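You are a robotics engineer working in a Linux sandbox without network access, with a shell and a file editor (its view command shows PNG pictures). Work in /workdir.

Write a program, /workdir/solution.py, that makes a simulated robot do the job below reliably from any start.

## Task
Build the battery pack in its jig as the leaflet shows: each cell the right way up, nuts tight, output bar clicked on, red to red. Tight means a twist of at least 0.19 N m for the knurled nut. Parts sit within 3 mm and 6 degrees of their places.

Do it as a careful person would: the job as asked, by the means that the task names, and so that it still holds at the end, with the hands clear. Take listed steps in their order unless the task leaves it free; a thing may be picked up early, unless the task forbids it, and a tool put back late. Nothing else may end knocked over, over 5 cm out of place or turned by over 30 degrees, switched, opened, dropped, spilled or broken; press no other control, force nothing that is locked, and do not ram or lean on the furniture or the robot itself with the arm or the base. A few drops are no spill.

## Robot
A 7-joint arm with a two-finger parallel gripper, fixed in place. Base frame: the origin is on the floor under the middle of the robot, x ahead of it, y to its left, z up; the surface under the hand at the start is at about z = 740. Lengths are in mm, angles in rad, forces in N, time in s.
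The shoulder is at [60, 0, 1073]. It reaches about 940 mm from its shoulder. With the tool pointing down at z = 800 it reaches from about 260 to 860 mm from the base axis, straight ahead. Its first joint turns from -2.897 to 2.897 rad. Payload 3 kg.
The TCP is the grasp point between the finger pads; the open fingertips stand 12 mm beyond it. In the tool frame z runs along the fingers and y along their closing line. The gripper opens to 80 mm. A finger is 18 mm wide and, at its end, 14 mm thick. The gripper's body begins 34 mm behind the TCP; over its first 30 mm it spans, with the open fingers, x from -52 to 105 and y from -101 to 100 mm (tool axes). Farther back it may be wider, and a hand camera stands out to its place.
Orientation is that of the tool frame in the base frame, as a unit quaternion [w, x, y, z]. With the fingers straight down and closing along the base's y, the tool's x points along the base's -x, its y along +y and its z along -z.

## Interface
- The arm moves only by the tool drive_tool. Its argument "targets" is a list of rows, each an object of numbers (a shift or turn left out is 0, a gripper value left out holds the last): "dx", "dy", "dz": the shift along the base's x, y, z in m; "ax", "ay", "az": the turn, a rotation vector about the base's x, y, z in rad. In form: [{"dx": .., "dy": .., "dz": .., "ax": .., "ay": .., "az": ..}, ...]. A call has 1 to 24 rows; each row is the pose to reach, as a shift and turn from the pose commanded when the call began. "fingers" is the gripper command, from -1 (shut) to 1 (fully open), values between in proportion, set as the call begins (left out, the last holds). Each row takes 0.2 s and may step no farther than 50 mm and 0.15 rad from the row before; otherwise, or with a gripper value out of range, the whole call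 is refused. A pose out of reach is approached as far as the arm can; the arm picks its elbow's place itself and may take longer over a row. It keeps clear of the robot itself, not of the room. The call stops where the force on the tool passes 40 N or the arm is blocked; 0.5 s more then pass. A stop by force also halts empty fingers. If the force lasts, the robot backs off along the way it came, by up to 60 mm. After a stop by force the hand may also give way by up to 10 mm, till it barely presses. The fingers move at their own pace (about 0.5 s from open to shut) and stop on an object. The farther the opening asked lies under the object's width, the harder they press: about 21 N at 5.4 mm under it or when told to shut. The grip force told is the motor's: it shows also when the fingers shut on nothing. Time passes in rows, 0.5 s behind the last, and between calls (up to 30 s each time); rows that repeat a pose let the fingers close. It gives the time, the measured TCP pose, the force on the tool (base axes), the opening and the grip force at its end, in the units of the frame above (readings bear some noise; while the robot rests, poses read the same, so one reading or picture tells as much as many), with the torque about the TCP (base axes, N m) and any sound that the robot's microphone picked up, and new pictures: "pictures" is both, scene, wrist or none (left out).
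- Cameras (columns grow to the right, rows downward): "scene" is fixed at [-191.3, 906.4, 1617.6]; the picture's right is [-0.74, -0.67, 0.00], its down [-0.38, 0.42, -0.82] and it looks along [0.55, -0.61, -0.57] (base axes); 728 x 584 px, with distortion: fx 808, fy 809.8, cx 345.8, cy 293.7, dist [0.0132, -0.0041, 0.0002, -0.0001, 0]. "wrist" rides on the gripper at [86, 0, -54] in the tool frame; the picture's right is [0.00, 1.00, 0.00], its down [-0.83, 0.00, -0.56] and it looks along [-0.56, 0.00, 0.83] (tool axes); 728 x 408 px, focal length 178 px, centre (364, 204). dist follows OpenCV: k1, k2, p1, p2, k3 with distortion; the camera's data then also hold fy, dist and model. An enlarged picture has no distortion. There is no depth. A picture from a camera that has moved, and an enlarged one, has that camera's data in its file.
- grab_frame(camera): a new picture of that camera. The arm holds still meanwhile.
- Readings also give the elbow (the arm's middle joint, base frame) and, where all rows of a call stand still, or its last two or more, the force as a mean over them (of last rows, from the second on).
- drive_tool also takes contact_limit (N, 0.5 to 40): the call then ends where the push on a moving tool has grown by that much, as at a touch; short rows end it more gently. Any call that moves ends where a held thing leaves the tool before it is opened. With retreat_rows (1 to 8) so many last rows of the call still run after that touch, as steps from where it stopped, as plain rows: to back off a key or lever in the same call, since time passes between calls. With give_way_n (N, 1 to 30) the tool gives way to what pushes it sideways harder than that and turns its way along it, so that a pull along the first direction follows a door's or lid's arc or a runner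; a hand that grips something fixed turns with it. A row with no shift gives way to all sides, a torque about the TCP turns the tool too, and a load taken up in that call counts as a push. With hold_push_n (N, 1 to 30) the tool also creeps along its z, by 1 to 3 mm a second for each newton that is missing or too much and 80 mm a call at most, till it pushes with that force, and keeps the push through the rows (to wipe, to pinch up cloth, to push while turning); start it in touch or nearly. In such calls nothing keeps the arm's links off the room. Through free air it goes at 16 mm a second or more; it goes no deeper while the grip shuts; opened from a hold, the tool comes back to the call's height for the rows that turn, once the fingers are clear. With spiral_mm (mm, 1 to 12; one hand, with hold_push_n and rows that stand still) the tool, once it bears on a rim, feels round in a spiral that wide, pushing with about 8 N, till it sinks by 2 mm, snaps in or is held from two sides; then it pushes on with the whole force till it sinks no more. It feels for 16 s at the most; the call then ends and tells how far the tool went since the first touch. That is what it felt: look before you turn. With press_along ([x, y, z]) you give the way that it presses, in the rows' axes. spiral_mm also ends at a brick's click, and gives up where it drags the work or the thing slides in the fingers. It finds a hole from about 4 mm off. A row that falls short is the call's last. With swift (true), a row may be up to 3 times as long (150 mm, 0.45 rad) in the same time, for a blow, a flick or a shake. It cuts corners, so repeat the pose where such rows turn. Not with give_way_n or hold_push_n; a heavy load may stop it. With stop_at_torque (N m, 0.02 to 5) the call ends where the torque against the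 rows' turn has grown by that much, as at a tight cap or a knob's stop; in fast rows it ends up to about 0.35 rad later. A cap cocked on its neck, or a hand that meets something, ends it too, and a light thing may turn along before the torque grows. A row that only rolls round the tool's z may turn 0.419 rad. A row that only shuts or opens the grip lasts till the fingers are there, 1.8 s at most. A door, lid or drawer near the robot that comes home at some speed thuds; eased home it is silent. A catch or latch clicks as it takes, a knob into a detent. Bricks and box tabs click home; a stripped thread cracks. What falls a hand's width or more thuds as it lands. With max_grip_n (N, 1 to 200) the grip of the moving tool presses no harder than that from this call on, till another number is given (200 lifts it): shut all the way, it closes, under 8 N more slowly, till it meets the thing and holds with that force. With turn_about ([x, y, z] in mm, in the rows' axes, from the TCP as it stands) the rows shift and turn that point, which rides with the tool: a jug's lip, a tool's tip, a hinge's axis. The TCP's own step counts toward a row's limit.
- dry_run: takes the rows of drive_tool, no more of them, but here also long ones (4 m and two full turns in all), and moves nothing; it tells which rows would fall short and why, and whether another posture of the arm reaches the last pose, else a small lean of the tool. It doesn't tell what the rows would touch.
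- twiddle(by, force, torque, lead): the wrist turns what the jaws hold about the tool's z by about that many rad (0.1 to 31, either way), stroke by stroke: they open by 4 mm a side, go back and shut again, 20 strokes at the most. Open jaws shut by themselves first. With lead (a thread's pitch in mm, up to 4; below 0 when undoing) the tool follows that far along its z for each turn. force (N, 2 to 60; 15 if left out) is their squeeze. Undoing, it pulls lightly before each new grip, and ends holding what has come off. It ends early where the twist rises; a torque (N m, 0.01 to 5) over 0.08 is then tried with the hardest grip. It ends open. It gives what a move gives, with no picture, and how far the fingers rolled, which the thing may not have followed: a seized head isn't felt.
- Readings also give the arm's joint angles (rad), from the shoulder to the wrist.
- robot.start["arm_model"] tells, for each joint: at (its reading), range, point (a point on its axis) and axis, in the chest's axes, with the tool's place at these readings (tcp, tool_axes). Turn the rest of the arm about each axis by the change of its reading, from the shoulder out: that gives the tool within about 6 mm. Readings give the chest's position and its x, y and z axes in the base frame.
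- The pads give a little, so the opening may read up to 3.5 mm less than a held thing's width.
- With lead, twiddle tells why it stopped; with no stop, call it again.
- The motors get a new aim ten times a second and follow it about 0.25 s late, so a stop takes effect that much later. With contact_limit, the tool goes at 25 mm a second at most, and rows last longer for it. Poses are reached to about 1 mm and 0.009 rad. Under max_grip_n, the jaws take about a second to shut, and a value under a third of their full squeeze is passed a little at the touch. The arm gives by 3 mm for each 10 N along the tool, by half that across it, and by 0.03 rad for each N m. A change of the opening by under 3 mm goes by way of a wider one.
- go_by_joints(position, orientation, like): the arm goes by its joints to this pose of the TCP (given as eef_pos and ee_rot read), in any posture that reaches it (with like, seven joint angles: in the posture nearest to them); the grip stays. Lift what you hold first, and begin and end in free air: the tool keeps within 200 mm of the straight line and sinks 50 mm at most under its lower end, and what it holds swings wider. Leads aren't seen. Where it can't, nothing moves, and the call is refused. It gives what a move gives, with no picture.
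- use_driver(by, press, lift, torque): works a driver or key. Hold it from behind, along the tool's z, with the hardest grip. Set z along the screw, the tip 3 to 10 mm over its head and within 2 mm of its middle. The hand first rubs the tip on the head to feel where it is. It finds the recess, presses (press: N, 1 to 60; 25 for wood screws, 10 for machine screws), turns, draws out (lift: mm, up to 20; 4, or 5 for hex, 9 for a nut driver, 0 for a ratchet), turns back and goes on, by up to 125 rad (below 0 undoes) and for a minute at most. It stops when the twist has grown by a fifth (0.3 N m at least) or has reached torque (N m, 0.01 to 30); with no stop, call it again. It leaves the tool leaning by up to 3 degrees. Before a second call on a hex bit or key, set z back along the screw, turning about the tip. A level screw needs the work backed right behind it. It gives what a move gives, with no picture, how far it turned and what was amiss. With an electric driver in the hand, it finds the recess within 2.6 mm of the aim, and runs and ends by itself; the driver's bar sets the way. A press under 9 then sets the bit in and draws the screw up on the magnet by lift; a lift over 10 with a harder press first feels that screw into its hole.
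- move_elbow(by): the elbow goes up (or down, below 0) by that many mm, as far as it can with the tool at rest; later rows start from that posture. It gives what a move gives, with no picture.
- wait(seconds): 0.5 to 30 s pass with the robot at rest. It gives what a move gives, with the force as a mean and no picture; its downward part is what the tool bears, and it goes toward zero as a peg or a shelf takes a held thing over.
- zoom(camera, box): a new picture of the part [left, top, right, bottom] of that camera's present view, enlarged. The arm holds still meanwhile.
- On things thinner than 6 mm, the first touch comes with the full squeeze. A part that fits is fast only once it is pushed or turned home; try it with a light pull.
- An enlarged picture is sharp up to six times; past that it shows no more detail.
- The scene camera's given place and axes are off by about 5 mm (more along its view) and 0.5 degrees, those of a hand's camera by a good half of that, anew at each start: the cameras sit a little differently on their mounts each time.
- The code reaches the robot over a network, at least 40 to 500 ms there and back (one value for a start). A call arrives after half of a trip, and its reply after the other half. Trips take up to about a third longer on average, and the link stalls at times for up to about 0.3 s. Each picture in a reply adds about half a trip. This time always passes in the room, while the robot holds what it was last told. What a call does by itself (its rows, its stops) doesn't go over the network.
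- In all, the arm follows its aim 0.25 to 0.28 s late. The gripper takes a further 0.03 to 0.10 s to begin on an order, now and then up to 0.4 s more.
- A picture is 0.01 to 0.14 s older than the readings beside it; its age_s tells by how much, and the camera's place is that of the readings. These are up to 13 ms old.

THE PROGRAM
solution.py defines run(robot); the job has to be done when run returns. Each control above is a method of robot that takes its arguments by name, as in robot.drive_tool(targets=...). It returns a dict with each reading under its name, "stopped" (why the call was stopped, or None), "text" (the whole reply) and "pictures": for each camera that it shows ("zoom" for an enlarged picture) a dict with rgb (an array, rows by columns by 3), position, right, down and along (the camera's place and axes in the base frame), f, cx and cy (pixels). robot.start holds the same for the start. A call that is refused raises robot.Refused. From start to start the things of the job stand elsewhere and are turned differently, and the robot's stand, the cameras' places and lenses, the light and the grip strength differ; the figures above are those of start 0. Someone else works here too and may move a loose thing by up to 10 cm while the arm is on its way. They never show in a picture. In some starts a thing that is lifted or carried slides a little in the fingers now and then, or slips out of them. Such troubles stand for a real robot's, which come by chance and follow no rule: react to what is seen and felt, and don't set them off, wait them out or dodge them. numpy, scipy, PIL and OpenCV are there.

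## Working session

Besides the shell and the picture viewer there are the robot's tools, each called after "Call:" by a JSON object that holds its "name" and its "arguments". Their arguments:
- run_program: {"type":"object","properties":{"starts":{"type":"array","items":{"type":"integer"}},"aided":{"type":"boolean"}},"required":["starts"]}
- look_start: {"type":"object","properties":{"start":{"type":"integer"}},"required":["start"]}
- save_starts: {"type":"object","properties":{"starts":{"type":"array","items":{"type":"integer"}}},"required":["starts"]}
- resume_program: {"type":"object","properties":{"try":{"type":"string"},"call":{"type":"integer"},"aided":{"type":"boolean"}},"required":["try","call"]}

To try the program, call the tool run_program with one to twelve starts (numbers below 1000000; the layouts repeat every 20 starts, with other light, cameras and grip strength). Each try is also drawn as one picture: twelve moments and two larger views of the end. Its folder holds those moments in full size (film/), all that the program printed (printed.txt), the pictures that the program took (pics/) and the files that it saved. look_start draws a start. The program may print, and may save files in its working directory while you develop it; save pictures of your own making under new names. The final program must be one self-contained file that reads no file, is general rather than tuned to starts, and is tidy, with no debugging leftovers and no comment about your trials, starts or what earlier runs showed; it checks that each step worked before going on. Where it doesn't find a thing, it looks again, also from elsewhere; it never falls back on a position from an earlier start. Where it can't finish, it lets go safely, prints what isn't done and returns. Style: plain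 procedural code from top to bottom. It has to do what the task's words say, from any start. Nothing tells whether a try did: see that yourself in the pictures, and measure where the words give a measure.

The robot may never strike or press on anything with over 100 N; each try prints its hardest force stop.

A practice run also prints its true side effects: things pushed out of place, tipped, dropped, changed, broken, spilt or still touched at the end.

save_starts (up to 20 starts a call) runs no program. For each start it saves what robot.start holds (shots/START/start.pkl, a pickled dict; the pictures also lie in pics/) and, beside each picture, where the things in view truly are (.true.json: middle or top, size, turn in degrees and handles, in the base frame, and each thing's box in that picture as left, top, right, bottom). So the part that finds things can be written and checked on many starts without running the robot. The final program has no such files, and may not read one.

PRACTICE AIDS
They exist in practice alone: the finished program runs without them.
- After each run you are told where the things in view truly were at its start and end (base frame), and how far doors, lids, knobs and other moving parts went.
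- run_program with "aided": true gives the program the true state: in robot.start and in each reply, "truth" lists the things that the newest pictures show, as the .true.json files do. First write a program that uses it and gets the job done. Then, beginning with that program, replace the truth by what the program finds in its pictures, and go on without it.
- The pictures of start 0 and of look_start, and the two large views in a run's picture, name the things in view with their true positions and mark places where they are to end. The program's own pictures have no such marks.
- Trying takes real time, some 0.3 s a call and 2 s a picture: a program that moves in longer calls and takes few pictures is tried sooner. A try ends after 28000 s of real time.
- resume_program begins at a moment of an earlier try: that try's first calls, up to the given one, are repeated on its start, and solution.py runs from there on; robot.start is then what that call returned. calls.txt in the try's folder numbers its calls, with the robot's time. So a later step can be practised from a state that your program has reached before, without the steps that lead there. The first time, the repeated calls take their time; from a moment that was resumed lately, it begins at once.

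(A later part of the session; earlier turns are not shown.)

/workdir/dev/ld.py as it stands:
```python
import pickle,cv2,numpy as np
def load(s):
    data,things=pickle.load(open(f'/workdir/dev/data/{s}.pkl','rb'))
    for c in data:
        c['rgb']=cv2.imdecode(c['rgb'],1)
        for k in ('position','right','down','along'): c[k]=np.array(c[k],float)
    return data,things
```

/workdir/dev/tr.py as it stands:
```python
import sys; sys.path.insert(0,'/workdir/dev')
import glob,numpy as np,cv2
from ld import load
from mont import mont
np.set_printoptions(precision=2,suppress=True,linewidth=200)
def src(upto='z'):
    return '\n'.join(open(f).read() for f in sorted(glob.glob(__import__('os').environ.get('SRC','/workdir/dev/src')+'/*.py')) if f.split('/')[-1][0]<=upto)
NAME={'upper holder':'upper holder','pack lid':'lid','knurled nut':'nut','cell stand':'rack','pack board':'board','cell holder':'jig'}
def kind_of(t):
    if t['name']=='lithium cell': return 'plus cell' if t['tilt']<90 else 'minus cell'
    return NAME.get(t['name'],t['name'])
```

Call:
{"name": "run_program", "arguments": {"starts": [61,63,66,67,69,70,73,74,75,77], "aided": true}}

```text
start 61: the program ran to its end; ended at 1720 s after 643 calls; force stops 0; side effects: none; picture: runs/029_start61/film.png
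truly, at the start (base frame, mm): lithium cell middle [525.0, 381.0, 775.0], turned 167.0 degrees; lithium cell middle [707.0, 315.0, 780.0], turned -87.0 degrees; lithium cell middle [649.0, 359.0, 780.0], turned -87.0 degrees; lithium cell middle [703.0, 409.0, 780.0], turned -87.0 degrees; lithium cell middle [582.0, 110.0, 775.0], turned 140.0 degrees; lithium cell middle [705.0, 362.0, 780.0], turned -87.0 degrees; lithium cell middle [651.0, 312.0, 780.0], turned -87.0 degrees; lithium cell middle [710.0, 268.0, 780.0], turned -87.0 degrees; upper holder middle [822.0, 149.0, 749.0], turned -104.0 degrees; red bus bar middle [670.0, -291.0, 759.0], turned -89.0 degrees; blue bus bar middle [477.0, 8.0, 753.0], turned -143.0 degrees; black bus bar middle [669.0, -226.0, 759.0], turned -89.0 degrees; pack lid middle [805.0, -222.0, 756.0], turned -89.0 degrees; knurled nut middle [688.0, -337.0, 753.0], turned 58.0 degrees; knurled nut middle [800.0, -359.0, 751.0], turned 169.0 degrees; output bar middle [737.0, -157.0, 760.0], turned 93.0 degrees
truly, at the end (base frame, mm): upper holder middle [670.0, 70.0, 815.0], turned -91.0 degrees; pack lid middle [669.0, 70.0, 829.0], turned -91.0 degrees; knurled nut middle [669.0, -12.0, 839.0], turned -56.0 degrees; knurled nut middle [671.0, 152.0, 839.0], turned 50.0 degrees; output bar middle [670.0, 70.0, 847.0], turned -90.0 degrees; cell holder middle [670.0, 70.0, 796.0], turned -91.0 degrees; cell stand middle [678.0, 337.0, 749.0], turned -87.0 degrees; leaflet middle [1014.0, 14.0, 873.0], turned -91.0 degrees; pack board middle [736.0, -229.0, 747.0], turned -88.0 degrees
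Trying again: the nut is not in the fingers.
Trying again: the nut is not where it was seen.
Trying again: the nut is not where it was seen.
Trying again: the hand cannot get at the nut.
Trying again: the hand cannot get at the nut.
Trying again: the output bar is not in the fingers.
The battery pack is built.
calls 643 pictures 173 clock 1720 real 3066 cpu 292 {'drive_tool': 1179, 'go_by_joints': 24, 'zoom': 281, 'twiddle': 1239}

start 63: the program ran to its end; ended at 1206 s after 496 calls; force stops 0; side effects: none; picture: runs/029_start63/film.png
truly, at the start (base frame, mm): lithium cell middle [642.0, 545.0, 780.0], turned -90.0 degrees; lithium cell middle [698.0, 451.0, 780.0], turned -90.0 degrees; lithium cell middle [642.0, 498.0, 780.0], turned -90.0 degrees; lithium cell middle [698.0, 545.0, 780.0], turned -90.0 degrees; lithium cell middle [569.0, 278.0, 775.0], turned 132.0 degrees; lithium cell middle [776.0, 443.0, 775.0], turned 124.0 degrees; lithium cell middle [642.0, 451.0, 780.0], turned -90.0 degrees; lithium cell middle [698.0, 404.0, 780.0], turned -90.0 degrees; upper holder middle [640.0, 660.0, 749.0], turned 18.0 degrees; red bus bar middle [624.0, -128.0, 759.0], turned 152.0 degrees; blue bus bar middle [652.0, 67.0, 759.0], turned -139.0 degrees; black bus bar middle [665.0, -34.0, 759.0], turned -93.0 degrees; pack lid middle [802.0, -42.0, 756.0], turned -93.0 degrees; knurled nut middle [729.0, -123.0, 753.0], turned 138.0 degrees; knurled nut middle [735.0, -221.0, 747.0], turned -36.0 degrees; output bar middle [735.0, 15.0, 760.0], turned -93.0 degrees
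truly, at the end (base frame, mm): lithium cell middle [649.0, 206.0, 785.0], turned -118.0 degrees; lithium cell middle [649.0, 180.0, 785.0], turned -101.0 degrees; lithium cell middle [650.0, 261.0, 785.0], turned 133.0 degrees; lithium cell middle [650.0, 233.0, 785.0], turned -98.0 degrees; upper holder middle [670.0, 220.0, 815.0], turned 89.0 degrees; pack lid middle [670.0, 220.0, 829.0], turned -91.0 degrees; knurled nut middle [669.0, 138.0, 839.0], turned 175.0 degrees; knurled nut middle [671.0, 302.0, 839.0], turned -104.0 degrees; output bar middle [670.0, 220.0, 847.0], turned -90.0 degrees; cell holder middle [670.0, 220.0, 796.0], turned -91.0 degrees; cell stand middle [670.0, 475.0, 749.0], turned -90.0 degrees; pack board middle [731.0, -43.0, 747.0], turned -93.0 degrees; leaflet middle [995.0, 323.0, 873.0], turned -95.0 degrees
The battery pack is built.
calls 496 pictures 109 clock 1206 real 2187 cpu 39 {'drive_tool': 657, 'go_by_joints': 12, 'zoom': 138, 'twiddle': 1307}

start 66: the program ran to its end; ended at 1334 s after 529 calls; force stops 0; side effects: none; picture: runs/029_start66/film.png
truly, at the start (base frame, mm): lithium cell middle [642.0, 494.0, 775.0], turned 159.0 degrees; lithium cell middle [601.0, 262.0, 775.0], turned -101.0 degrees; lithium cell middle [422.0, 373.0, 780.0], turned -108.0 degrees; lithium cell middle [490.0, 401.0, 780.0], turned -108.0 degrees; lithium cell middle [356.0, 271.0, 775.0], turned -53.0 degrees; lithium cell middle [475.0, 356.0, 780.0], turned -108.0 degrees; lithium cell middle [408.0, 328.0, 780.0], turned -108.0 degrees; lithium cell middle [447.0, 266.0, 780.0], turned -108.0 degrees; upper holder middle [683.0, 200.0, 749.0], turned 89.0 degrees; red bus bar middle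 [402.0, -240.0, 753.0], turned -69.0 degrees; blue bus bar middle [394.0, -51.0, 753.0], turned 103.0 degrees; black bus bar middle [560.0, -142.0, 759.0], turned -91.0 degrees; pack lid middle [697.0, -145.0, 756.0], turned -91.0 degrees; knurled nut middle [628.0, -222.0, 753.0], turned 168.0 degrees; knurled nut middle [698.0, -346.0, 747.0], turned 59.0 degrees; output bar middle [628.0, -90.0, 760.0], turned -91.0 degrees
truly, at the end (base frame, mm): upper holder middle [570.0, 120.0, 815.0], turned 89.0 degrees; pack lid middle [570.0, 120.0, 829.0], turned -91.0 degrees; knurled nut middle [569.0, 38.0, 839.0], turned 132.0 degrees; knurled nut middle [571.0, 202.0, 839.0], turned -2.0 degrees; output bar middle [570.0, 120.0, 847.0], turned -90.0 degrees; cell holder middle [570.0, 120.0, 796.0], turned -91.0 degrees; cell stand middle [441.0, 342.0, 749.0], turned -108.0 degrees; leaflet middle [899.0, 140.0, 873.0], turned -94.0 degrees; pack board middle [627.0, -148.0, 747.0], turned -91.0 degrees
Trying again: something is in the way at the nut.
The battery pack is built.
calls 529 pictures 115 clock 1334 real 2322 cpu 47 {'drive_tool': 779, 'go_by_joints': 15, 'zoom': 164, 'twiddle': 1275}

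start 67: the program ran to its end; ended at 1599 s after 597 calls; force stops 0; side effects: none; picture: runs/029_start67/film.png
truly, at the start (base frame, mm): lithium cell middle [522.0, 514.0, 775.0], turned 174.0 degrees; lithium cell middle [648.0, 401.0, 780.0], turned -90.0 degrees; lithium cell middle [592.0, 448.0, 780.0], turned -90.0 degrees; lithium cell middle [648.0, 495.0, 780.0], turned -90.0 degrees; lithium cell middle [494.0, 206.0, 775.0], turned -102.0 degrees; lithium cell middle [648.0, 448.0, 780.0], turned -90.0 degrees; lithium cell middle [592.0, 401.0, 780.0], turned -90.0 degrees; lithium cell middle [648.0, 354.0, 780.0], turned -90.0 degrees; upper holder middle [792.0, 405.0, 749.0], turned -115.0 degrees; red bus bar middle [608.0, -180.0, 759.0], turned -166.0 degrees; blue bus bar middle [512.0, 2.0, 757.0], turned 109.0 degrees; black bus bar middle [543.0, -107.0, 759.0], turned -114.0 degrees; pack lid middle [716.0, -77.0, 756.0], turned -87.0 degrees; knurled nut middle [649.0, -131.0, 753.0], turned -87.0 degrees; knurled nut middle [697.0, -275.0, 747.0], turned 38.0 degrees; output bar middle [644.0, -28.0, 760.0], turned -87.0 degrees
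truly, at the end (base frame, mm): lithium cell middle [599.0, 129.0, 785.0], turned -100.0 degrees; upper holder middle [620.0, 170.0, 815.0], turned -90.0 degrees; pack lid middle [620.0, 170.0, 829.0], turned -90.0 degrees; knurled nut middle [620.0, 88.0, 839.0], turned -28.0 degrees; knurled nut middle [621.0, 252.0, 839.0], turned -32.0 degrees; output bar middle [620.0, 170.0, 847.0], turned -90.0 degrees; cell holder middle [620.0, 170.0, 796.0], turned -90.0 degrees; leaflet middle [906.0, 44.0, 873.0], turned -99.0 degrees; cell stand middle [620.0, 425.0, 749.0], turned -90.0 degrees; pack board middle [647.0, -86.0, 747.0], turned -87.0 degrees
Trying again: the plus cell is not in the fingers.
The battery pack is built.
calls 597 pictures 129 clock 1598 real 3136 cpu 69 {'drive_tool': 1029, 'go_by_joints': 13, 'zoom': 205, 'twiddle': 1786}

start 69: the program ran to its end; ended at 1426 s after 593 calls; force stops 0; side effects: none; picture: runs/029_start69/film.png
truly, at the start (base frame, mm): lithium cell middle [454.0, 410.0, 775.0], turned -118.0 degrees; lithium cell middle [659.0, 325.0, 780.0], turned -63.0 degrees; lithium cell middle [587.0, 341.0, 780.0], turned -63.0 degrees; lithium cell middle [616.0, 408.0, 780.0], turned -63.0 degrees; lithium cell middle [448.0, 121.0, 775.0], turned -59.0 degrees; lithium cell middle [637.0, 367.0, 780.0], turned -63.0 degrees; lithium cell middle [609.0, 299.0, 780.0], turned -63.0 degrees; lithium cell middle [680.0, 283.0, 780.0], turned -63.0 degrees; upper holder middle [685.0, 87.0, 749.0], turned 76.0 degrees; red bus bar middle [380.0, -293.0, 753.0], turned -57.0 degrees; blue bus bar middle [495.0, -106.0, 759.0], turned -93.0 degrees; black bus bar middle [459.0, -183.0, 759.0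], turned -8.0 degrees; pack lid middle [628.0, -193.0, 756.0], turned -93.0 degrees; knurled nut middle [555.0, -239.0, 753.0], turned -93.0 degrees; knurled nut middle [511.0, -371.0, 747.0], turned -20.0 degrees; output bar middle [561.0, -136.0, 760.0], turned -93.0 degrees
truly, at the end (base frame, mm): lithium cell middle [549.0, 111.0, 785.0], turned -58.0 degrees; upper holder middle [570.0, 70.0, 815.0], turned 90.0 degrees; pack lid middle [570.0, 70.0, 829.0], turned -90.0 degrees; knurled nut middle [569.0, -12.0, 839.0], turned -78.0 degrees; knurled nut middle [570.0, 152.0, 839.0], turned -82.0 degrees; output bar middle [570.0, 70.0, 847.0], turned -90.0 degrees; cell holder middle [570.0, 70.0, 796.0], turned -90.0 degrees; leaflet middle [868.0, 64.0, 873.0], turned -91.0 degrees; cell stand middle [623.0, 333.0, 749.0], turned -63.0 degrees; pack board middle [558.0, -194.0, 747.0], turned -93.0 degrees
Trying again: the upper holder is no longer where it was.
Trying again: the hand cannot get at the upper holder.
The battery pack is built.
calls 593 pictures 130 clock 1426 real 2540 cpu 91 {'drive_tool': 957, 'go_by_joints': 17, 'zoom': 183, 'twiddle': 1245}

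start 70: the program ran to its end; ended at 1369 s after 569 calls; force stops 0; side effects: none; picture: runs/029_start70/film.png
truly, at the start (base frame, mm): lithium cell middle [477.0, 533.0, 775.0], turned -70.0 degrees; lithium cell middle [655.0, 413.0, 780.0], turned -124.0 degrees; lithium cell middle [635.0, 483.0, 780.0], turned -124.0 degrees; lithium cell middle [708.0, 491.0, 780.0], turned -124.0 degrees; lithium cell middle [443.0, 209.0, 775.0], turned -148.0 degrees; lithium cell middle [682.0, 452.0, 780.0], turned -124.0 degrees; lithium cell middle [609.0, 444.0, 780.0], turned -124.0 degrees; lithium cell middle [629.0, 374.0, 780.0], turned -124.0 degrees; upper holder middle [372.0, 277.0, 749.0], turned 87.0 degrees; red bus bar middle [495.0, -176.0, 757.0], turned 33.0 degrees; blue bus bar middle [538.0, 22.0, 759.0], turned -161.0 degrees; black bus bar middle [403.0, -35.0, 753.0], turned -116.0 degrees; pack lid middle [695.0, -95.0, 756.0], turned -90.0 degrees; knurled nut middle [625.0, -145.0, 753.0], turned -90.0 degrees; knurled nut middle [444.0, -266.0, 747.0], turned -52.0 degrees; output bar middle [625.0, -42.0, 760.0], turned -90.0 degrees
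truly, at the end (base frame, mm): lithium cell middle [590.0, 129.0, 785.0], turned -148.0 degrees; upper holder middle [570.0, 169.0, 815.0], turned 90.0 degrees; pack lid middle [569.0, 170.0, 829.0], turned -90.0 degrees; knurled nut middle [570.0, 252.0, 839.0], turned -160.0 degrees; knurled nut middle [569.0, 88.0, 839.0], turned -2.0 degrees; output bar middle [570.0, 170.0, 847.0], turned -90.0 degrees; cell holder middle [570.0, 170.0, 796.0], turned -90.0 degrees; leaflet middle [879.0, 179.0, 873.0], turned -82.0 degrees; pack board middle [625.0, -101.0, 747.0], turned -90.0 degrees; cell stand middle [645.0, 448.0, 749.0], turned -124.0 degrees
Trying again: the plus cell is not in the fingers.
The battery pack is built.
calls 569 pictures 125 clock 1369 real 2438 cpu 69 {'drive_tool': 936, 'go_by_joints': 11, 'zoom': 183, 'twiddle': 1203}

start 73: the program ran to its end; ended at 2009 s after 538 calls; force stops 0; side effects: none; picture: runs/029_start73/film.png
truly, at the start (base frame, mm): lithium cell middle [577.0, 402.0, 775.0], turned 139.0 degrees; lithium cell middle [755.0, 233.0, 775.0], turned -117.0 degrees; lithium cell middle [642.0, 399.0, 780.0], turned -90.0 degrees; lithium cell middle [698.0, 446.0, 780.0], turned -90.0 degrees; lithium cell middle [566.0, 251.0, 775.0], turned 156.0 degrees; lithium cell middle [698.0, 399.0, 780.0], turned -90.0 degrees; lithium cell middle [642.0, 352.0, 780.0], turned -90.0 degrees; lithium cell middle [698.0, 305.0, 780.0], turned -90.0 degrees; upper holder middle [675.0, 562.0, 749.0], turned -172.0 degrees; red bus bar middle [465.0, -267.0, 753.0], turned 37.0 degrees; blue bus bar middle [461.0, 9.0, 753.0], turned -147.0 degrees; black bus bar middle [678.0, -140.0, 759.0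], turned -17.0 degrees; pack lid middle [817.0, -165.0, 756.0], turned -93.0 degrees; knurled nut middle [745.0, -212.0, 753.0], turned -93.0 degrees; knurled nut middle [700.0, -295.0, 751.0], turned -145.0 degrees; output bar middle [750.0, -109.0, 760.0], turned -93.0 degrees
truly, at the end (base frame, mm): upper holder middle [670.0, 120.0, 815.0], turned -90.0 degrees; pack lid middle [670.0, 120.0, 829.0], turned -91.0 degrees; knurled nut middle [671.0, 202.0, 839.0], turned -176.0 degrees; knurled nut middle [669.0, 38.0, 839.0], turned -3.0 degrees; output bar middle [670.0, 120.0, 847.0], turned -90.0 degrees; cell holder middle [670.0, 120.0, 796.0], turned -91.0 degrees; cell stand middle [670.0, 375.0, 749.0], turned -90.0 degrees; leaflet middle [1003.0, 42.0, 873.0], turned -92.0 degrees; pack board middle [747.0, -167.0, 747.0], turned -93.0 degrees
Trying again: the nut is not where it was seen.
The battery pack is built.
calls 538 pictures 124 clock 2008 real 4617 cpu 82 {'drive_tool': 967, 'go_by_joints': 20, 'zoom': 225, 'twiddle': 3264}

start 74: the program ran to its end; ended at 1680 s after 711 calls; force stops 0; side effects: none; picture: runs/029_start74/film.png
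truly, at the start (base frame, mm): lithium cell middle [383.0, 363.0, 775.0], turned 99.0 degrees; lithium cell middle [588.0, 275.0, 780.0], turned -94.0 degrees; lithium cell middle [535.0, 326.0, 780.0], turned -94.0 degrees; lithium cell middle [595.0, 369.0, 780.0], turned -94.0 degrees; lithium cell middle [438.0, 214.0, 775.0], turned 122.0 degrees; lithium cell middle [591.0, 322.0, 780.0], turned -94.0 degrees; lithium cell middle [532.0, 279.0, 780.0], turned -94.0 degrees; lithium cell middle [584.0, 228.0, 780.0], turned -94.0 degrees; upper holder middle [702.0, 279.0, 749.0], turned 108.0 degrees; red bus bar middle [341.0, -248.0, 753.0], turned 88.0 degrees; blue bus bar middle [416.0, -103.0, 753.0], turned 136.0 degrees; black bus bar middle [528.0, -166.0, 759.0], turned -7.0 degrees; pack lid middle [699.0, -187.0, 756.0], turned -88.0 degrees; knurled nut middle [631.0, -239.0, 753.0], turned -88.0 degrees; knurled nut middle [675.0, -395.0, 747.0], turned 34.0 degrees; output bar middle [593.0, -94.0, 760.0], turned -4.0 degrees
truly, at the end (base frame, mm): upper holder middle [570.0, 70.0, 815.0], turned 90.0 degrees; pack lid middle [570.0, 70.0, 829.0], turned -90.0 degrees; knurled nut middle [570.0, -12.0, 839.0], turned -48.0 degrees; knurled nut middle [571.0, 152.0, 839.0], turned -37.0 degrees; output bar middle [570.0, 70.0, 847.0], turned -90.0 degrees; cell holder middle [570.0, 70.0, 796.0], turned -90.0 degrees; cell stand middle [562.0, 301.0, 749.0], turned -95.0 degrees; leaflet middle [892.0, 34.0, 873.0], turned -93.0 degrees; pack board middle [630.0, -194.0, 747.0], turned -88.0 degrees
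Trying again: the minus cell is not in the fingers.
Trying again: the red bus bar is not in the fingers.
Trying again: no red bus bar is to be seen.
Trying again: the lid is not in the fingers.
Trying again: the output bar is not in the fingers.
Trying again: the arm did not get there: stopped in row 2: the held thing left the tool; the commanded pose is now the measured one.
The battery pack is built.
calls 711 pictures 171 clock 1680 real 2915 cpu 141 {'drive_tool': 1181, 'go_by_joints': 27, 'zoom': 269, 'twiddle': 1282}

start 75: the program ran to its end; ended at 1252 s after 491 calls; force stops 0; side effects: none; picture: runs/029_start75/film.png
truly, at the start (base frame, mm): lithium cell middle [445.0, 471.0, 775.0], turned -149.0 degrees; lithium cell middle [595.0, 389.0, 780.0], turned -87.0 degrees; lithium cell middle [536.0, 433.0, 780.0], turned -87.0 degrees; lithium cell middle [590.0, 483.0, 780.0], turned -87.0 degrees; lithium cell middle [541.0, 339.0, 780.0], turned -87.0 degrees; lithium cell middle [592.0, 436.0, 780.0], turned -87.0 degrees; lithium cell middle [539.0, 386.0, 780.0], turned -87.0 degrees; lithium cell middle [597.0, 342.0, 780.0], turned -87.0 degrees; upper holder middle [736.0, 474.0, 749.0], turned -114.0 degrees; red bus bar middle [411.0, -106.0, 753.0], turned 175.0 degrees; blue bus bar middle [534.0, 10.0, 757.0], turned 37.0 degrees; black bus bar middle [440.0, 45.0, 753.0], turned -105.0 degrees; pack lid middle [745.0, -95.0, 756.0], turned -90.0 degrees; knurled nut middle [620.0, -106.0, 753.0], turned 175.0 degrees; knurled nut middle [698.0, -283.0, 747.0], turned -170.0 degrees; output bar middle [675.0, -42.0, 760.0], turned -90.0 degrees
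truly, at the end (base frame, mm): lithium cell middle [598.0, 157.0, 785.0], turned -108.0 degrees; lithium cell middle [598.0, 211.0, 785.0], turned -107.0 degrees; lithium cell middle [599.0, 184.0, 785.0], turned 115.0 degrees; upper holder middle [620.0, 170.0, 815.0], turned -90.0 degrees; pack lid middle [619.0, 170.0, 829.0], turned -90.0 degrees; knurled nut middle [620.0, 88.0, 839.0], turned -178.0 degrees; knurled nut middle [620.0, 252.0, 839.0], turned 130.0 degrees; output bar middle [620.0, 170.0, 847.0], turned -90.0 degrees; cell holder middle [620.0, 170.0, 796.0], turned -90.0 degrees; cell stand middle [566.0, 411.0, 749.0], turned -87.0 degrees; pack board middle [675.0, -100.0, 747.0], turned -90.0 degrees; leaflet middle [950.0, 261.0, 873.0], turned -93.0 degrees
Trying again: the upper holder is no longer where it was.
The battery pack is built.
calls 491 pictures 115 clock 1252 real 2294 cpu 45 {'drive_tool': 695, 'go_by_joints': 13, 'zoom': 147, 'twiddle': 1349}

start 77: the program ran to its end; ended at 1315 s after 547 calls; force stops 0; side effects: none; picture: runs/029_start77/film.png
truly, at the start (base frame, mm): lithium cell middle [691.0, 619.0, 775.0], turned 2.0 degrees; lithium cell middle [800.0, 444.0, 775.0], turned -33.0 degrees; lithium cell middle [592.0, 498.0, 780.0], turned -90.0 degrees; lithium cell middle [648.0, 545.0, 780.0], turned -90.0 degrees; lithium cell middle [462.0, 217.0, 775.0], turned 80.0 degrees; lithium cell middle [731.0, 476.0, 775.0], turned 97.0 degrees; lithium cell middle [592.0, 451.0, 780.0], turned -90.0 degrees; lithium cell middle [648.0, 404.0, 780.0], turned -90.0 degrees; upper holder middle [767.0, 235.0, 749.0], turned -93.0 degrees; red bus bar middle [642.0, -118.0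, 759.0], turned 173.0 degrees; blue bus bar middle [497.0, 59.0, 753.0], turned -42.0 degrees; black bus bar middle [439.0, -99.0, 753.0], turned -168.0 degrees; pack lid middle [759.0, -63.0, 756.0], turned -85.0 degrees; knurled nut middle [693.0, -119.0, 753.0], turned -85.0 degrees; knurled nut middle [666.0, -206.0, 751.0], turned -105.0 degrees; output bar middle [685.0, -16.0, 760.0], turned -85.0 degrees
truly, at the end (base frame, mm): lithium cell middle [599.0, 207.0, 785.0], turned 57.0 degrees; lithium cell middle [599.0, 260.0, 785.0], turned 82.0 degrees; lithium cell middle [598.0, 233.0, 785.0], turned -85.0 degrees; upper holder middle [620.0, 220.0, 815.0], turned -90.0 degrees; pack lid middle [620.0, 220.0, 829.0], turned -90.0 degrees; knurled nut middle [620.0, 302.0, 839.0], turned -157.0 degrees; knurled nut middle [620.0, 138.0, 839.0], turned 44.0 degrees; output bar middle [620.0, 220.0, 847.0], turned -90.0 degrees; cell holder middle [620.0, 220.0, 796.0], turned -90.0 degrees; leaflet middle [928.0, 239.0, 873.0], turned -90.0 degrees; cell stand middle [620.0, 475.0, 749.0], turned -90.0 degrees; pack board middle [690.0, -74.0, 747.0], turned -85.0 degrees
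The battery pack is built.
calls 547 pictures 124 clock 1315 real 2450 cpu 43 {'drive_tool': 878, 'go_by_joints': 10, 'zoom': 161, 'twiddle': 1314}
```

```bash
cd /workdir; cp -r dev/src dev/src_029; for s in 61 63 66 67 69 70 73 74 75 77; do echo "== $s"; grep -a "twidd [0-9]\|measure_nut ->\|^\[[0-9]* [0-9]*s\] screw" runs/029_start$s/log.txt | sed -E "s/.*screw nut ([0-9]).*/\n S\1:/; s/.*measure_nut -> ([-0-9.]+).*/m\1/; s/.*'by': ([0-9]+\.[0-9])[0-9]*, 'force': ([0-9]+), 'torque': ([0-9]\.[0-9]{1,2})[0-9]*.* gap [0-9.]+ (.*)/[\1,\2,\3 \4]/" | sed -E 's/stopped: //; s/the fingers rolled/r/; s/the torque asked/ASKED/' | cut -c1-110 | tr '\n' ' ' | sed 's/ S\([0-9]\)/\nS\1/g' | cut -c1-900; echo; done 2>&1 | head -c 14000
```

```text
== 61
 
S0: m5.97 [31.0,15,0.3 fingers rolled: 18.85|strokes: 7] m3.32 [17.7,15,0.3 fingers rolled: 15.708|strokes: 6] m0.85  
S2: m6.18 [31.0,15,0.3 fingers rolled: 18.85|strokes: 7] m3.29 [17.5,15,0.3 fingers rolled: 15.533|strokes: 6] m1.13 [10.0,60,0.3 fingers rolled: 4.555|strokes: 4|the twist at the wrist rose to ASKED for] m0.30 [10.0,60,0.3 fingers rolled: 0.017|strokes: 2|the twist at the wrist rose to ASKED for] m0.37  
S2: m0.03 [10.0,60,0.3 fingers rolled: 2.601|strokes: 3|the twist at the wrist rose to ASKED for] m0.27 [10.0,60,0.3 fingers rolled: 0.035|strokes: 2|the twist at the wrist rose to ASKED for] m0.35  
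S1: m0.04 [10.0,60,0.3 fingers rolled: 0.035|strokes: 2|the twist at the wrist rose to ASKED for] m-0.17 

== 63
 
S0: m5.83 [31.0,15,0.3 fingers rolled: 18.85|strokes: 7] m3.15 [16.6,15,0.3 fingers rolled: 15.533|strokes: 6] m0.49  
S2: m5.93 [31.0,15,0.3 fingers rolled: 18.675|strokes: 7] m3.20 [16.9,15,0.3 fingers rolled: 15.708|strokes: 6] m0.70 [10.0,60,0.3 fingers rolled: 4.974|strokes: 4|the twist at the wrist rose to ASKED for] m0.16 [10.0,60,0.3 fingers rolled: 0.017|strokes: 2|the twist at the wrist rose to ASKED for] m0.41  
S2: m0.23 [10.0,60,0.3 fingers rolled: 3.194|strokes: 4|the twist at the wrist rose to ASKED for] m-0.23 [10.0,60,0.3 fingers rolled: 0.017|strokes: 2|the twist at the wrist rose to ASKED for] m-0.29  
S1: m-0.18 [10.0,60,0.3 fingers rolled: 0.175|strokes: 2|the twist at the wrist rose to ASKED for] m0.00 

== 66
 
S0: m6.34 [31.0,15,0.3 fingers rolled: 18.326|strokes: 7] m3.46 [18.5,15,0.3 fingers rolled: 16.232|strokes: 6] m0.88  
S2: m6.13 [31.0,15,0.3 fingers rolled: 18.85|strokes: 7] m3.25 [17.2,15,0.3 fingers rolled: 15.708|strokes: 6] m1.17 [10.0,60,0.3 fingers rolled: 4.52|strokes: 4|the twist at the wrist rose to ASKED for] m-0.06 [10.0,60,0.3 fingers rolled: 0.017|strokes: 2|the twist at the wrist rose to ASKED for] m0.16  
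S2: m0.23 [10.0,60,0.3 fingers rolled: 3.194|strokes: 4|the twist at the wrist rose to ASKED for] m0.19 [10.0,60,0.3 fingers rolled: 0.017|strokes: 2|the twist at the wrist rose to ASKED for] m-0.08  
S1: m0.01 [10.0,60,0.3 fingers rolled: 0.017|strokes: 2|the twist at the wrist rose to ASKED for] m0.16 

== 67
 
S0: m6.17 [31.0,15,0.3 fingers rolled: 18.85|strokes: 7] m2.95 [15.4,15,0.3 fingers rolled: 15.411|strokes: 6] m0.84  
S2: m5.76 [31.0,15,0.3 fingers rolled: 18.85|strokes: 7] m2.89 [14.9,15,0.3 fingers rolled: 14.992|strokes: 6] m0.96 [10.0,60,0.3 fingers rolled: 5.219|strokes: 4|the twist at the wrist rose to ASKED for] m0.08 [10.0,60,0.3 fingers rolled: 10.001|strokes: 5] m0.25 [10.0,60,0.3 fingers rolled: 0.017|strokes: 2|the twist at the wrist rose to ASKED for] m0.15  
S2: m0.31 [10.0,60,0.3 fingers rolled: 3.194|strokes: 4|the twist at the wrist rose to ASKED for] m-0.52 [10.0,60,0.3 fingers rolled: 0.017|strokes: 2|the twist at the wrist rose to ASKED for] m-0.47  
S1: m-0.27 [10.0,60,0.3 fingers rolled: 10.001|strokes: 5] m0.09 [10.0,60,0.3 fingers rolled: 8.971|strokes: 8|the twist at the wrist rose to ASKED for] m0.55 

== 69
 
S0: m6.35 [31.0,15,0.3 fingers rolled: 18.326|strokes: 7] m3.57 [19.2,15,0.3 fingers rolled: 16.232|strokes: 6] m0.59  
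S2: m6.36 [31.0,15,0.3 fingers rolled: 18.85|strokes: 7] m3.38 [18.1,15,0.3 fingers rolled: 15.708|strokes: 6] m0.93 [10.0,60,0.3 fingers rolled: 4.992|strokes: 4|the twist at the wrist rose to ASKED for] m0.56 [10.0,60,0.3 fingers rolled: 0.506|strokes: 2|the twist at the wrist rose to ASKED for] m0.81  
S2: m0.15 [10.0,60,0.3 fingers rolled: 3.683|strokes: 4|the twist at the wrist rose to ASKED for] m-0.55 [10.0,60,0.3 fingers rolled: 0.017|strokes: 2|the twist at the wrist rose to ASKED for] m-0.47  
S1: m0.10 [10.0,60,0.3 fingers rolled: 0.035|strokes: 2|the twist at the wrist rose to ASKED for] m0.27 

== 70
 
S0: m5.77 [31.0,15,0.3 fingers rolled: 18.85|strokes: 7] m3.24 [17.1,15,0.3 fingers rolled: 15.708|strokes: 6] m0.60  
S2: m6.09 [31.0,15,0.3 fingers rolled: 18.85|strokes: 7] m3.51 [18.9,15,0.3 fingers rolled: 15.708|strokes: 6] m0.79 [10.0,60,0.3 fingers rolled: 4.957|strokes: 4|the twist at the wrist rose to ASKED for] m0.32 [10.0,60,0.3 fingers rolled: 0.017|strokes: 2|the twist at the wrist rose to ASKED for] m0.44  
S2: m0.17 [10.0,60,0.3 fingers rolled: 3.194|strokes: 4|the twist at the wrist rose to ASKED for] m-0.22 [10.0,60,0.3 fingers rolled: 0.017|strokes: 2|the twist at the wrist rose to ASKED for] m-0.12  
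S1: m-0.02 [10.0,60,0.3 fingers rolled: 0.017|strokes: 2|the twist at the wrist rose to ASKED for] m-0.18 

== 73
 
S0: m5.92 [31.0,15,0.3 fingers rolled: 18.85|strokes: 7] m3.35 [17.9,15,0.3 fingers rolled: 15.708|strokes: 6] m0.70  
S2: m6.08 [31.0,15,0.3 fingers rolled: 18.675|strokes: 7] m3.28 [17.4,15,0.3 fingers rolled: 15.708|strokes: 6] m0.75 [10.0,60,0.3 fingers rolled: 5.253|strokes: 4|the twist at the wrist rose to ASKED for] m-0.26 [10.0,60,0.3 fingers rolled: 2.025|strokes: 4|the twist at the wrist rose to ASKED for] m0.15  
S2: m0.54 [10.0,60,0.3 fingers rolled: 4.852|strokes: 4|the twist at the wrist rose to ASKED for] m-0.31 [10.0,60,0.3 fingers rolled: 8.29|strokes: 8] m-0.07 [10.0,60,0.3 fingers rolled: 7.889|strokes: 8] m0.03 [10.0,60,0.3 fingers rolled: 6.37|strokes: 7|the twist at the wrist rose to ASKED for] m0.71  
S1: m0.34 [10.0,60,0.3 fingers rolled: 10.001|strokes: 5] m0.55 [10.0,60,0.3 fingers rolled: 10.001|strokes: 7] m-0.34 [10.0,60,0.3 fingers rolled: 10.001|strokes: 5] m-0.01 [10.0,60,0.3 fingers rolled: 4.677|strokes: 8] m0.48 [10.0,60,0.3 fingers rolled: 10.001|strokes: 6] m-0.17 [10.0,60,0.28 fingers rolled: 8.151|strokes: 8] m0.43 [10.0,60,0.26 fingers rolled: 0.017|strokes: 2|the twist at the wrist rose to ASKED for] m0.37 

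== 74
 
S0: m5.44 [31.0,15,0.3 fingers rolled: 18.326|strokes: 7] m3.03 [15.8,15,0.3 fingers rolled: 15.865|strokes: 6] m0.59  
S2: m6.43 [31.0,15,0.3 fingers rolled: 18.85|strokes: 7] m3.20 [16.9,15,0.3 fingers rolled: 15.708|strokes: 6] m0.91 [10.0,60,0.3 fingers rolled: 4.52|strokes: 4|the twist at the wrist rose to ASKED for] m0.47 [10.0,60,0.3 fingers rolled: 0.017|strokes: 2|the twist at the wrist rose to ASKED for] m0.30  
S2: m0.25 [10.0,60,0.3 fingers rolled: 3.194|strokes: 4|the twist at the wrist rose to ASKED for] m-0.16 [10.0,60,0.3 fingers rolled: 0.017|strokes: 2|the twist at the wrist rose to ASKED for] m-0.04  
S1: m0.00 [10.0,60,0.3 fingers rolled: 0.367|strokes: 2|the twist at the wrist rose to ASKED for] m0.49 

== 75
 
S0: m6.16 [31.0,15,0.3 fingers rolled: 18.85|strokes: 7] m3.58 [19.3,15,0.3 fingers rolled: 15.708|strokes: 6] m0.79  
S2: m6.24 [31.0,15,0.3 fingers rolled: 18.85|strokes: 7] m3.70 [20.0,15,0.3 fingers rolled: 15.708|strokes: 6] m0.98 [10.0,60,0.3 fingers rolled: 4.52|strokes: 4|the twist at the wrist rose to ASKED for] m-0.16 [10.0,60,0.3 fingers rolled: 0.017|strokes: 2|the twist at the wrist rose to ASKED for] m0.30  
S2: m0.51 [10.0,60,0.3 fingers rolled: 3.194|strokes: 4|the twist at the wrist rose to ASKED for] m-0.55 [10.0,60,0.3 fingers rolled: 0.017|strokes: 2|the twist at the wrist rose to ASKED for] m-0.36  
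S1: m0.30 [10.0,60,0.3 fingers rolled: 0.017|strokes: 2|the twist at the wrist rose to ASKED for] m0.19 

== 77
 
S0: m5.96 [31.0,15,0.3 fingers rolled: 18.85|strokes: 7] m3.48 [18.7,15,0.3 fingers rolled: 15.708|strokes: 6] m0.83  
S2: m6.06 [31.0,15,0.3 fingers rolled: 18.675|strokes: 7] m3.12 [16.4,15,0.3 fingers rolled: 15.708|strokes: 6] m0.67 [10.0,60,0.3 fingers rolled: 4.974|strokes: 4|the twist at the wrist rose to ASKED for] m-0.05 [10.0,60,0.3 fingers rolled: 0.017|strokes: 2|the twist at the wrist rose to ASKED for] m0.37  
S2: m0.11 [10.0,60,0.3 fingers rolled: 3.194|strokes: 4|the twist at the wrist rose to ASKED for] m-0.19 [10.0,60,0.3 fingers rolled: 0.017|strokes: 2|the twist at the wrist rose to ASKED for] m-0.19  
S1: m-0.04 [10.0,60,0.3 fingers rolled: 0.035|strokes: 2|the twist at the wrist rose to ASKED for] m-0.03 
```

```bash
cd /workdir; show(){ awk -v a="$2" -v b="$3" '{n=substr($1,2)+0} n>=a && n<=b' runs/029_start$1/log.txt | grep -av "  fit\|settled\|\] survey$\|\] pin_down [a-z ]*$\|\] plan_grasp [a-z ]*$\|^       \[\|\] look_in_hand$\|\] unwind\|\] plan_place [0-9]" | cut -c1-${4:-170}; }; for s in 61 66 69 73 74; do echo "== $s"; grep -a '!!' runs/029_start$s/log.txt | cut -c1-120; done; echo; n=$(grep -a -m1 '!!' runs/029_start66/log.txt | cut -d' ' -f1 | tr -d '['); show 66 $((n-8)) $((n+45)) 200 | grep -av "    \. " ; show 66 $((n-3)) $((n))
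```

```text
== 61
[356 712s] !! insert the nut is not in the fingers
[442 931s] !! pick the hand cannot get at the nut
[464 1025s] !! pick the hand cannot get at the nut
[600 1632s] !! insert the output bar is not in the fingers
== 66
[364 710s] !! pick something is in the way at the nut
== 69
[242 464s] !! pick the upper holder is no longer where it was
[271 547s] !! pick the hand cannot get at the upper holder
== 73
== 74
[194 368s] !! insert the minus cell is not in the fingers
[416 814s] !! insert the red bus bar is not in the fingers
[488 969s] !! insert the lid is not in the fingers
[666 1599s] !! pick the output bar is not in the fingers
[667 1600s] !! recover the arm did not get there: stopped in row 2: the held thing left the tool; the commanded pose is 

[360 702s] pin_down -> (np.True_, '[ 628.5 -222.1  746.5] tilt 0.0 yaw -7.0 err [ 0.5 -0.1  1. ] true tilt 0 yaw 168.0') (0.1s)
[360 702s] plan_grasp -> at [ 0.  0. 15.] pitch 0 open 36.8 [ 628.5 -222.1  761.5] twist 45 lean 0 (0.2s)
[360 702s]   seated False [  57.8 -260.4  -88. ]
[360 702s] pick nut (array([[-0.71, -0.71,  0.  ,  0.  ],
[364 710s] !! pick something is in the way at the nut
[364 710s] recover 1 nut
[368 718s] pin_down -> (np.False_, '[552.3  37.2 833.8] tilt 85.3 yaw 101.8 err [-69.4 260.7  81.4] true tilt 0 yaw 168.0') (3.5s)
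[382 743s] survey -> leaflet [807.4 146.4 739.9] tilt 0.0 yaw -4.2 ; rack [442.4 342.3 740. ] tilt 0.2 yaw 72.2 ; output bar [629.4 -90.3 745.5] tilt 0.5 yaw 88.7 err [ 0.3 -0.2 -0. ] true tilt 0 yaw 
[386 756s] pin_down -> (np.True_, '[ 629.2 -222.2  746.4] tilt 0.0 yaw 1.5 err [ 0.2 -0.2  0.9] true tilt 0 yaw 168.0') (0.2s)
[386 756s] plan_grasp -> at [ 0. -0. 15.] pitch 0 open 36.8 [ 629.2 -222.2  761.4] twist 75 lean 0 (0.2s)
[386 756s]   seated False [  58.5 -260.4  -88.2]
[386 756s] pick nut (array([[-0.26, -0.97,  0.  ,  0.  ],
[393 770s] plan_place -> [570.5  38.  851.4] twist 41 lean 0 (0.0s)
[393 770s] insert 11 8 5.5
[395 774s] look_in_hand -> (np.True_, array([-0.97, -0.11, 16.62]), 0) (4.9s)
[401 784s]   height 3.03 off [0.43 0.11]
[401 784s]   height 3.03 off [0.43 0.11]
[403 788s] look_back nut
[406 791s] look_back -> True (6.3s)
[406 791s]   seated True [ 0.6 -0.   2.8]
[406 791s] screw nut 0
[409 797s] measure_nut nut
[361 706s]     . drive 11 {} [628.0, -220.9, 800.4] F [0.3, -0.4, -0.6] gap 78.8 
[363 708s]     . drive 4 {'fingers': -0.08000000000000007} [627.9, -221.0, 800.7] F [0.9, 0.6, 0.6] gap 36.7 
[364 710s]     . drive 9 {'contact_limit': 5} [627.7, -224.4, 766.2] F [-0.2, 0.2, 1.6] gap 36.7 stopped in row 9: the force on the tool changed by as much as was asked; 
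[364 710s] !! pick something is in the way at the nut
[364 710s] recover 1 nut
```

```bash
cd /workdir; show(){ awk -v a="$2" -v b="$3" '{n=substr($1,2)+0} n>=a && n<=b' runs/029_start$1/log.txt | grep -av "  fit\|settled\|\] survey$\|\] pin_down [a-z ]*$\|\] plan_grasp [a-z ]*$\|^       \[\|\] look_in_hand$\|\] unwind\|\] plan_place [0-9]\|    \. \|\] recover\|\] plan_nudge [a-z]" | cut -c1-${4:-170}; }; n=$(grep -a -m1 '!!' runs/029_start61/log.txt | cut -d' ' -f1 | tr -d '['); show 61 $((n-12)) $((n+150)) 330 | sed -E 's/survey -> leaflet.*; nut/survey: nut/' | cut -c1-200 | head -60
```

```text
[346 693s] pin_down -> (np.True_, '[ 689.  -337.1  746.4] tilt 0.0 yaw -15.9 err [ 1.  -0.1  0.9] true tilt 0 yaw 58.0') (0.1s)
[346 693s] plan_grasp -> at [ 0.  0. 15.] pitch 0 open 36.8 [ 689.  -337.1  761.4] twist 45 lean 0 (0.2s)
[346 693s]   seated False [  18.2 -325.1  -88.3]
[346 693s] pick nut (array([[-0.71, -0.71,  0.  ,  0.  ],
[355 709s] plan_place -> [670.9 -12.  849.7] twist 46 lean 0 (0.4s)
[355 709s] insert 11 8 5.5
[356 712s] !! insert the nut is not in the fingers
[360 718s] pin_down -> (np.False_, '[668.5 -13.  834.7] tilt 95.7 yaw 100.4 err [-138.9  345.    83. ] true tilt 35 yaw 169.0') (3.3s)
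[374 744s] survey: nut [ 700.7 -416.1  769.9] tilt 49
[378 783s] pin_down -> (np.False_, '[ 697.1 -440.4  765. ] tilt 45.2 yaw 177.7 err [-1.7  4.5 23.3] true tilt 180 yaw -49.0') (1.8s)
[382 793s] pin_down -> (np.False_, '[674.3  -6.  838.9] tilt 66.5 yaw 89.4 err [-125.7  346.1   90.9] true tilt 35 yaw 169.0') (2.8s)
[396 818s] survey: nut [ 797.3 -355.4  744. ] tilt
[400 838s] pin_down -> (np.True_, '[ 702.  -439.7  755.5] tilt 179.3 yaw -24.5 err [0.9 0.3 1. ] true tilt 180 yaw -49.0') (0.1s)
[400 838s] plan_grasp -> at [ 2.59 -2.59 -0.34] pitch 160 open 36.8 [ 698.4 -440.4  755.8] twist 45 lean 20 (0.5s)
[400 838s]   seated False [  31.2 -427.6  -79.2]
[400 838s] pick nut (array([[ 0.66,  0.71, -0.25,  2.59],
[407 853s] plan_place -> None (0.0s)
[407 853s] put_down
[409 854s] look_in_hand -> (np.True_, array([-3.67, -0.07,  1.61]), 159) (3.0s)
[409 854s] plan_put_down
[409 854s] plan_place -> None (0.0s)
[409 854s] plan_place -> [ 544.9 -352.7  778.9] twist 51 lean 59 (0.2s)
[409 854s] plan_put_down -> [ 545.4 -352.7  774.9] tilt 100.0 yaw 115.2 err [-162.7   85.4 -119.4] true tilt 180 yaw -49.0 (0.6s)
[411 860s] look_in_hand -> (np.True_, array([-17.03,  -0.2 ,  13.11]), 147) (2.9s)
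[420 880s] pin_down -> (np.False_, '[ 562.5 -349.8  754.8] tilt 0.0 yaw 57.9 err [-5.5 -1.8 15.3] true tilt 0 yaw -105.0') (1.5s)
[424 889s] pin_down -> (np.False_, '[652.8  -8.9 835.7] tilt 81.9 yaw 90.4 err [ 92.2 338.9  89.7] true tilt 0 yaw -105.0') (2.6s)
[438 912s] survey: nut [618.8  78.6 757.6] tilt 86.7 
[442 931s] pin_down -> (np.True_, '[633.9  82.3 749.5] tilt 95.9 yaw 103.9 err [ 58.4 430.3   1.7] true tilt 0 yaw -105.0') (2.6s)
[442 931s] plan_grasp -> None (10.0s)
[442 931s]   seated False [-36.9  94.4 -85.2]
[442 931s] clear_way nut
[442 931s] plan_grasp -> None (10.0s)
[442 931s] nudge nut
[442 931s] plan_nudge -> None (2.9s)
[442 931s] pick nut
[442 931s] !! pick the hand cannot get at the nut
[446 964s] pin_down -> (np.False_, '[652.8  -9.1 836.4] tilt 80.8 yaw 92.6 err [ 92.2 339.   90.6] true tilt 0 yaw -105.0') (2.9s)
[460 988s] survey: nut [626.6  70.2 783.6] tilt 111.7 y
[464 1025s] pin_down -> (np.True_, '[631.4  69.9 766.6] tilt 101.2 yaw -61.5 err [ 56.1 417.9  18.1] true tilt 0 yaw -105.0') (2.5s)
[464 1025s] plan_grasp -> None (39.1s)
[464 1025s]   seated False [-39.4  82.  -68.1]
[464 1025s] clear_way nut
[464 1025s] plan_grasp -> None (39.4s)
[464 1025s] nudge nut
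[464 1025s] plan_nudge -> None (2.1s)
[464 1025s] pick nut
[464 1025s] !! pick the hand cannot get at the nut
[468 1061s] pin_down -> (np.False_, '[667.9 -11.5 830.5] tilt 90.0 yaw 98.3 err [ 92.5 335.5  83.5] true tilt 0 yaw -105.0') (2.9s)
[482 1084s] survey: nut [ 801.6 -356.1  737.8] tilt 9.8
[486 1104s] pin_down -> (np.True_, '[ 569.  -347.9  739.9] tilt 0.0 yaw -7.3 err [1.  0.1 0.4] true tilt 0 yaw -105.0') (0.1s)
[486 1104s] plan_grasp -> at [ 0. -0. 15.] pitch 0 open 36.8 [ 569.  -347.9  754.9] twist 45 lean 0 (0.2s)
[486 1104s]   seated False [-101.8 -335.8  -94.7]
[486 1104s] pick nut (array([[-0.71, -0.71,  0.  ,  0.  ],
[493 1117s] plan_place -> [671.  -11.9 849.3] twist 46 lean 0 (0.3s)
[493 1117s] insert 11 8 5.5
[495 1122s] look_in_hand -> (np.True_, array([ 0.61, -0.68, 14.33]), 0) (2.0s)
[503 1134s]   height 3.08 off [-0.27  0.23]
[503 1134s]   height 3.08 off [-0.27  0.23]
[505 1138s] look_back nut
```

```bash
cd /workdir/dev; export OMP_NUM_THREADS=1; python3 rv.py m1.png 4 300 029_start61:pin_down:442 029_start61:pin_down:464 029_start61:pin_down:378 029_start61:pin_down:420; python3 t_pin3.py 029_start61:442:464:378:420; grep -a "survey ->" ../runs/029_start61/log.txt | sed -E 's/survey -> .*output bar[^;]*;/ /; s/yaw [-0-9.]+//g' | cut -c1-260 | tail -7
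```

```text
029_start61 4 378 nut FAIL a32 c76 e4.8/23.3 t45/180; 420 nut FAIL a35 c78 e5.9/15.3 t0/0; 442 nut a64 c77 e434.3/1.7 t96/0; 464 nut a64 c81 e421.6/18.1 t101/0 | low [(0.76, 'nut'), (0.77, 'nut')]
[25 52s]   blue bus bar [477.9   8.3 740.5] tilt 0.0  err [0.9 0.3 1. ] true tilt 0 ; red bus bar [ 671.1 -290.7  746.6] tilt 0.2  err [1.1 0.3 1.1] true tilt 0 ; plus cell [583.  110.3 740.2] tilt 0.2  err [0.9 0.2 0.1] true tilt 0 ; plus cell [525.6 381.5 73
[374 744s]   nut [ 701.4 -436.5  741.4] tilt 0.0  err [0.4 3.5 1.9] true tilt 180 ; nut [ 700.7 -416.1  769.9] tilt 49.5  err [-5.7 22.1 27.7] true tilt 180  (38.6s)
[396 818s]   nut [ 702.2 -439.1  737.7] tilt 0.1  err [ 1.2  0.9 -1.8] true tilt 180 ; nut [ 797.3 -355.4  744. ] tilt 0.0  err [-2.7  3.6  0.5] true tilt 35  (13.1s)
[438 912s]   nut [ 568.8 -347.4  740.1] tilt 0.1  err [0.8 0.7 0.6] true tilt 0 ; nut [618.8  78.6 757.6] tilt 86.7  err [ 58.2 426.7  11. ] true tilt 0  (12.3s)
[460 988s]   nut [ 569.1 -347.5  740. ] tilt 0.2  err [1.1 0.5 0.5] true tilt 0 ; nut [626.6  70.2 783.6] tilt 111.7  err [ 51.6 418.3  33.8] true tilt 0  (36.2s)
[482 1084s]   nut [ 569.1 -347.5  740.2] tilt 0.2  err [1.1 0.5 0.7] true tilt 0 ; nut [ 801.6 -356.1  737.8] tilt 9.8  err [ 1.   1.7 -5.8] true tilt 35  (12.3s)
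[618 1664s] survey -> leaflet [922.7  13.9 740.1] tilt 0.0  ; rack [678.8 336.6 741.1] tilt 0.6  ; output bar [ 737.7 -157.5  745.7] tilt 0.5  err [1.6 0.4 0.1] true tilt 0  (2.9s)
```

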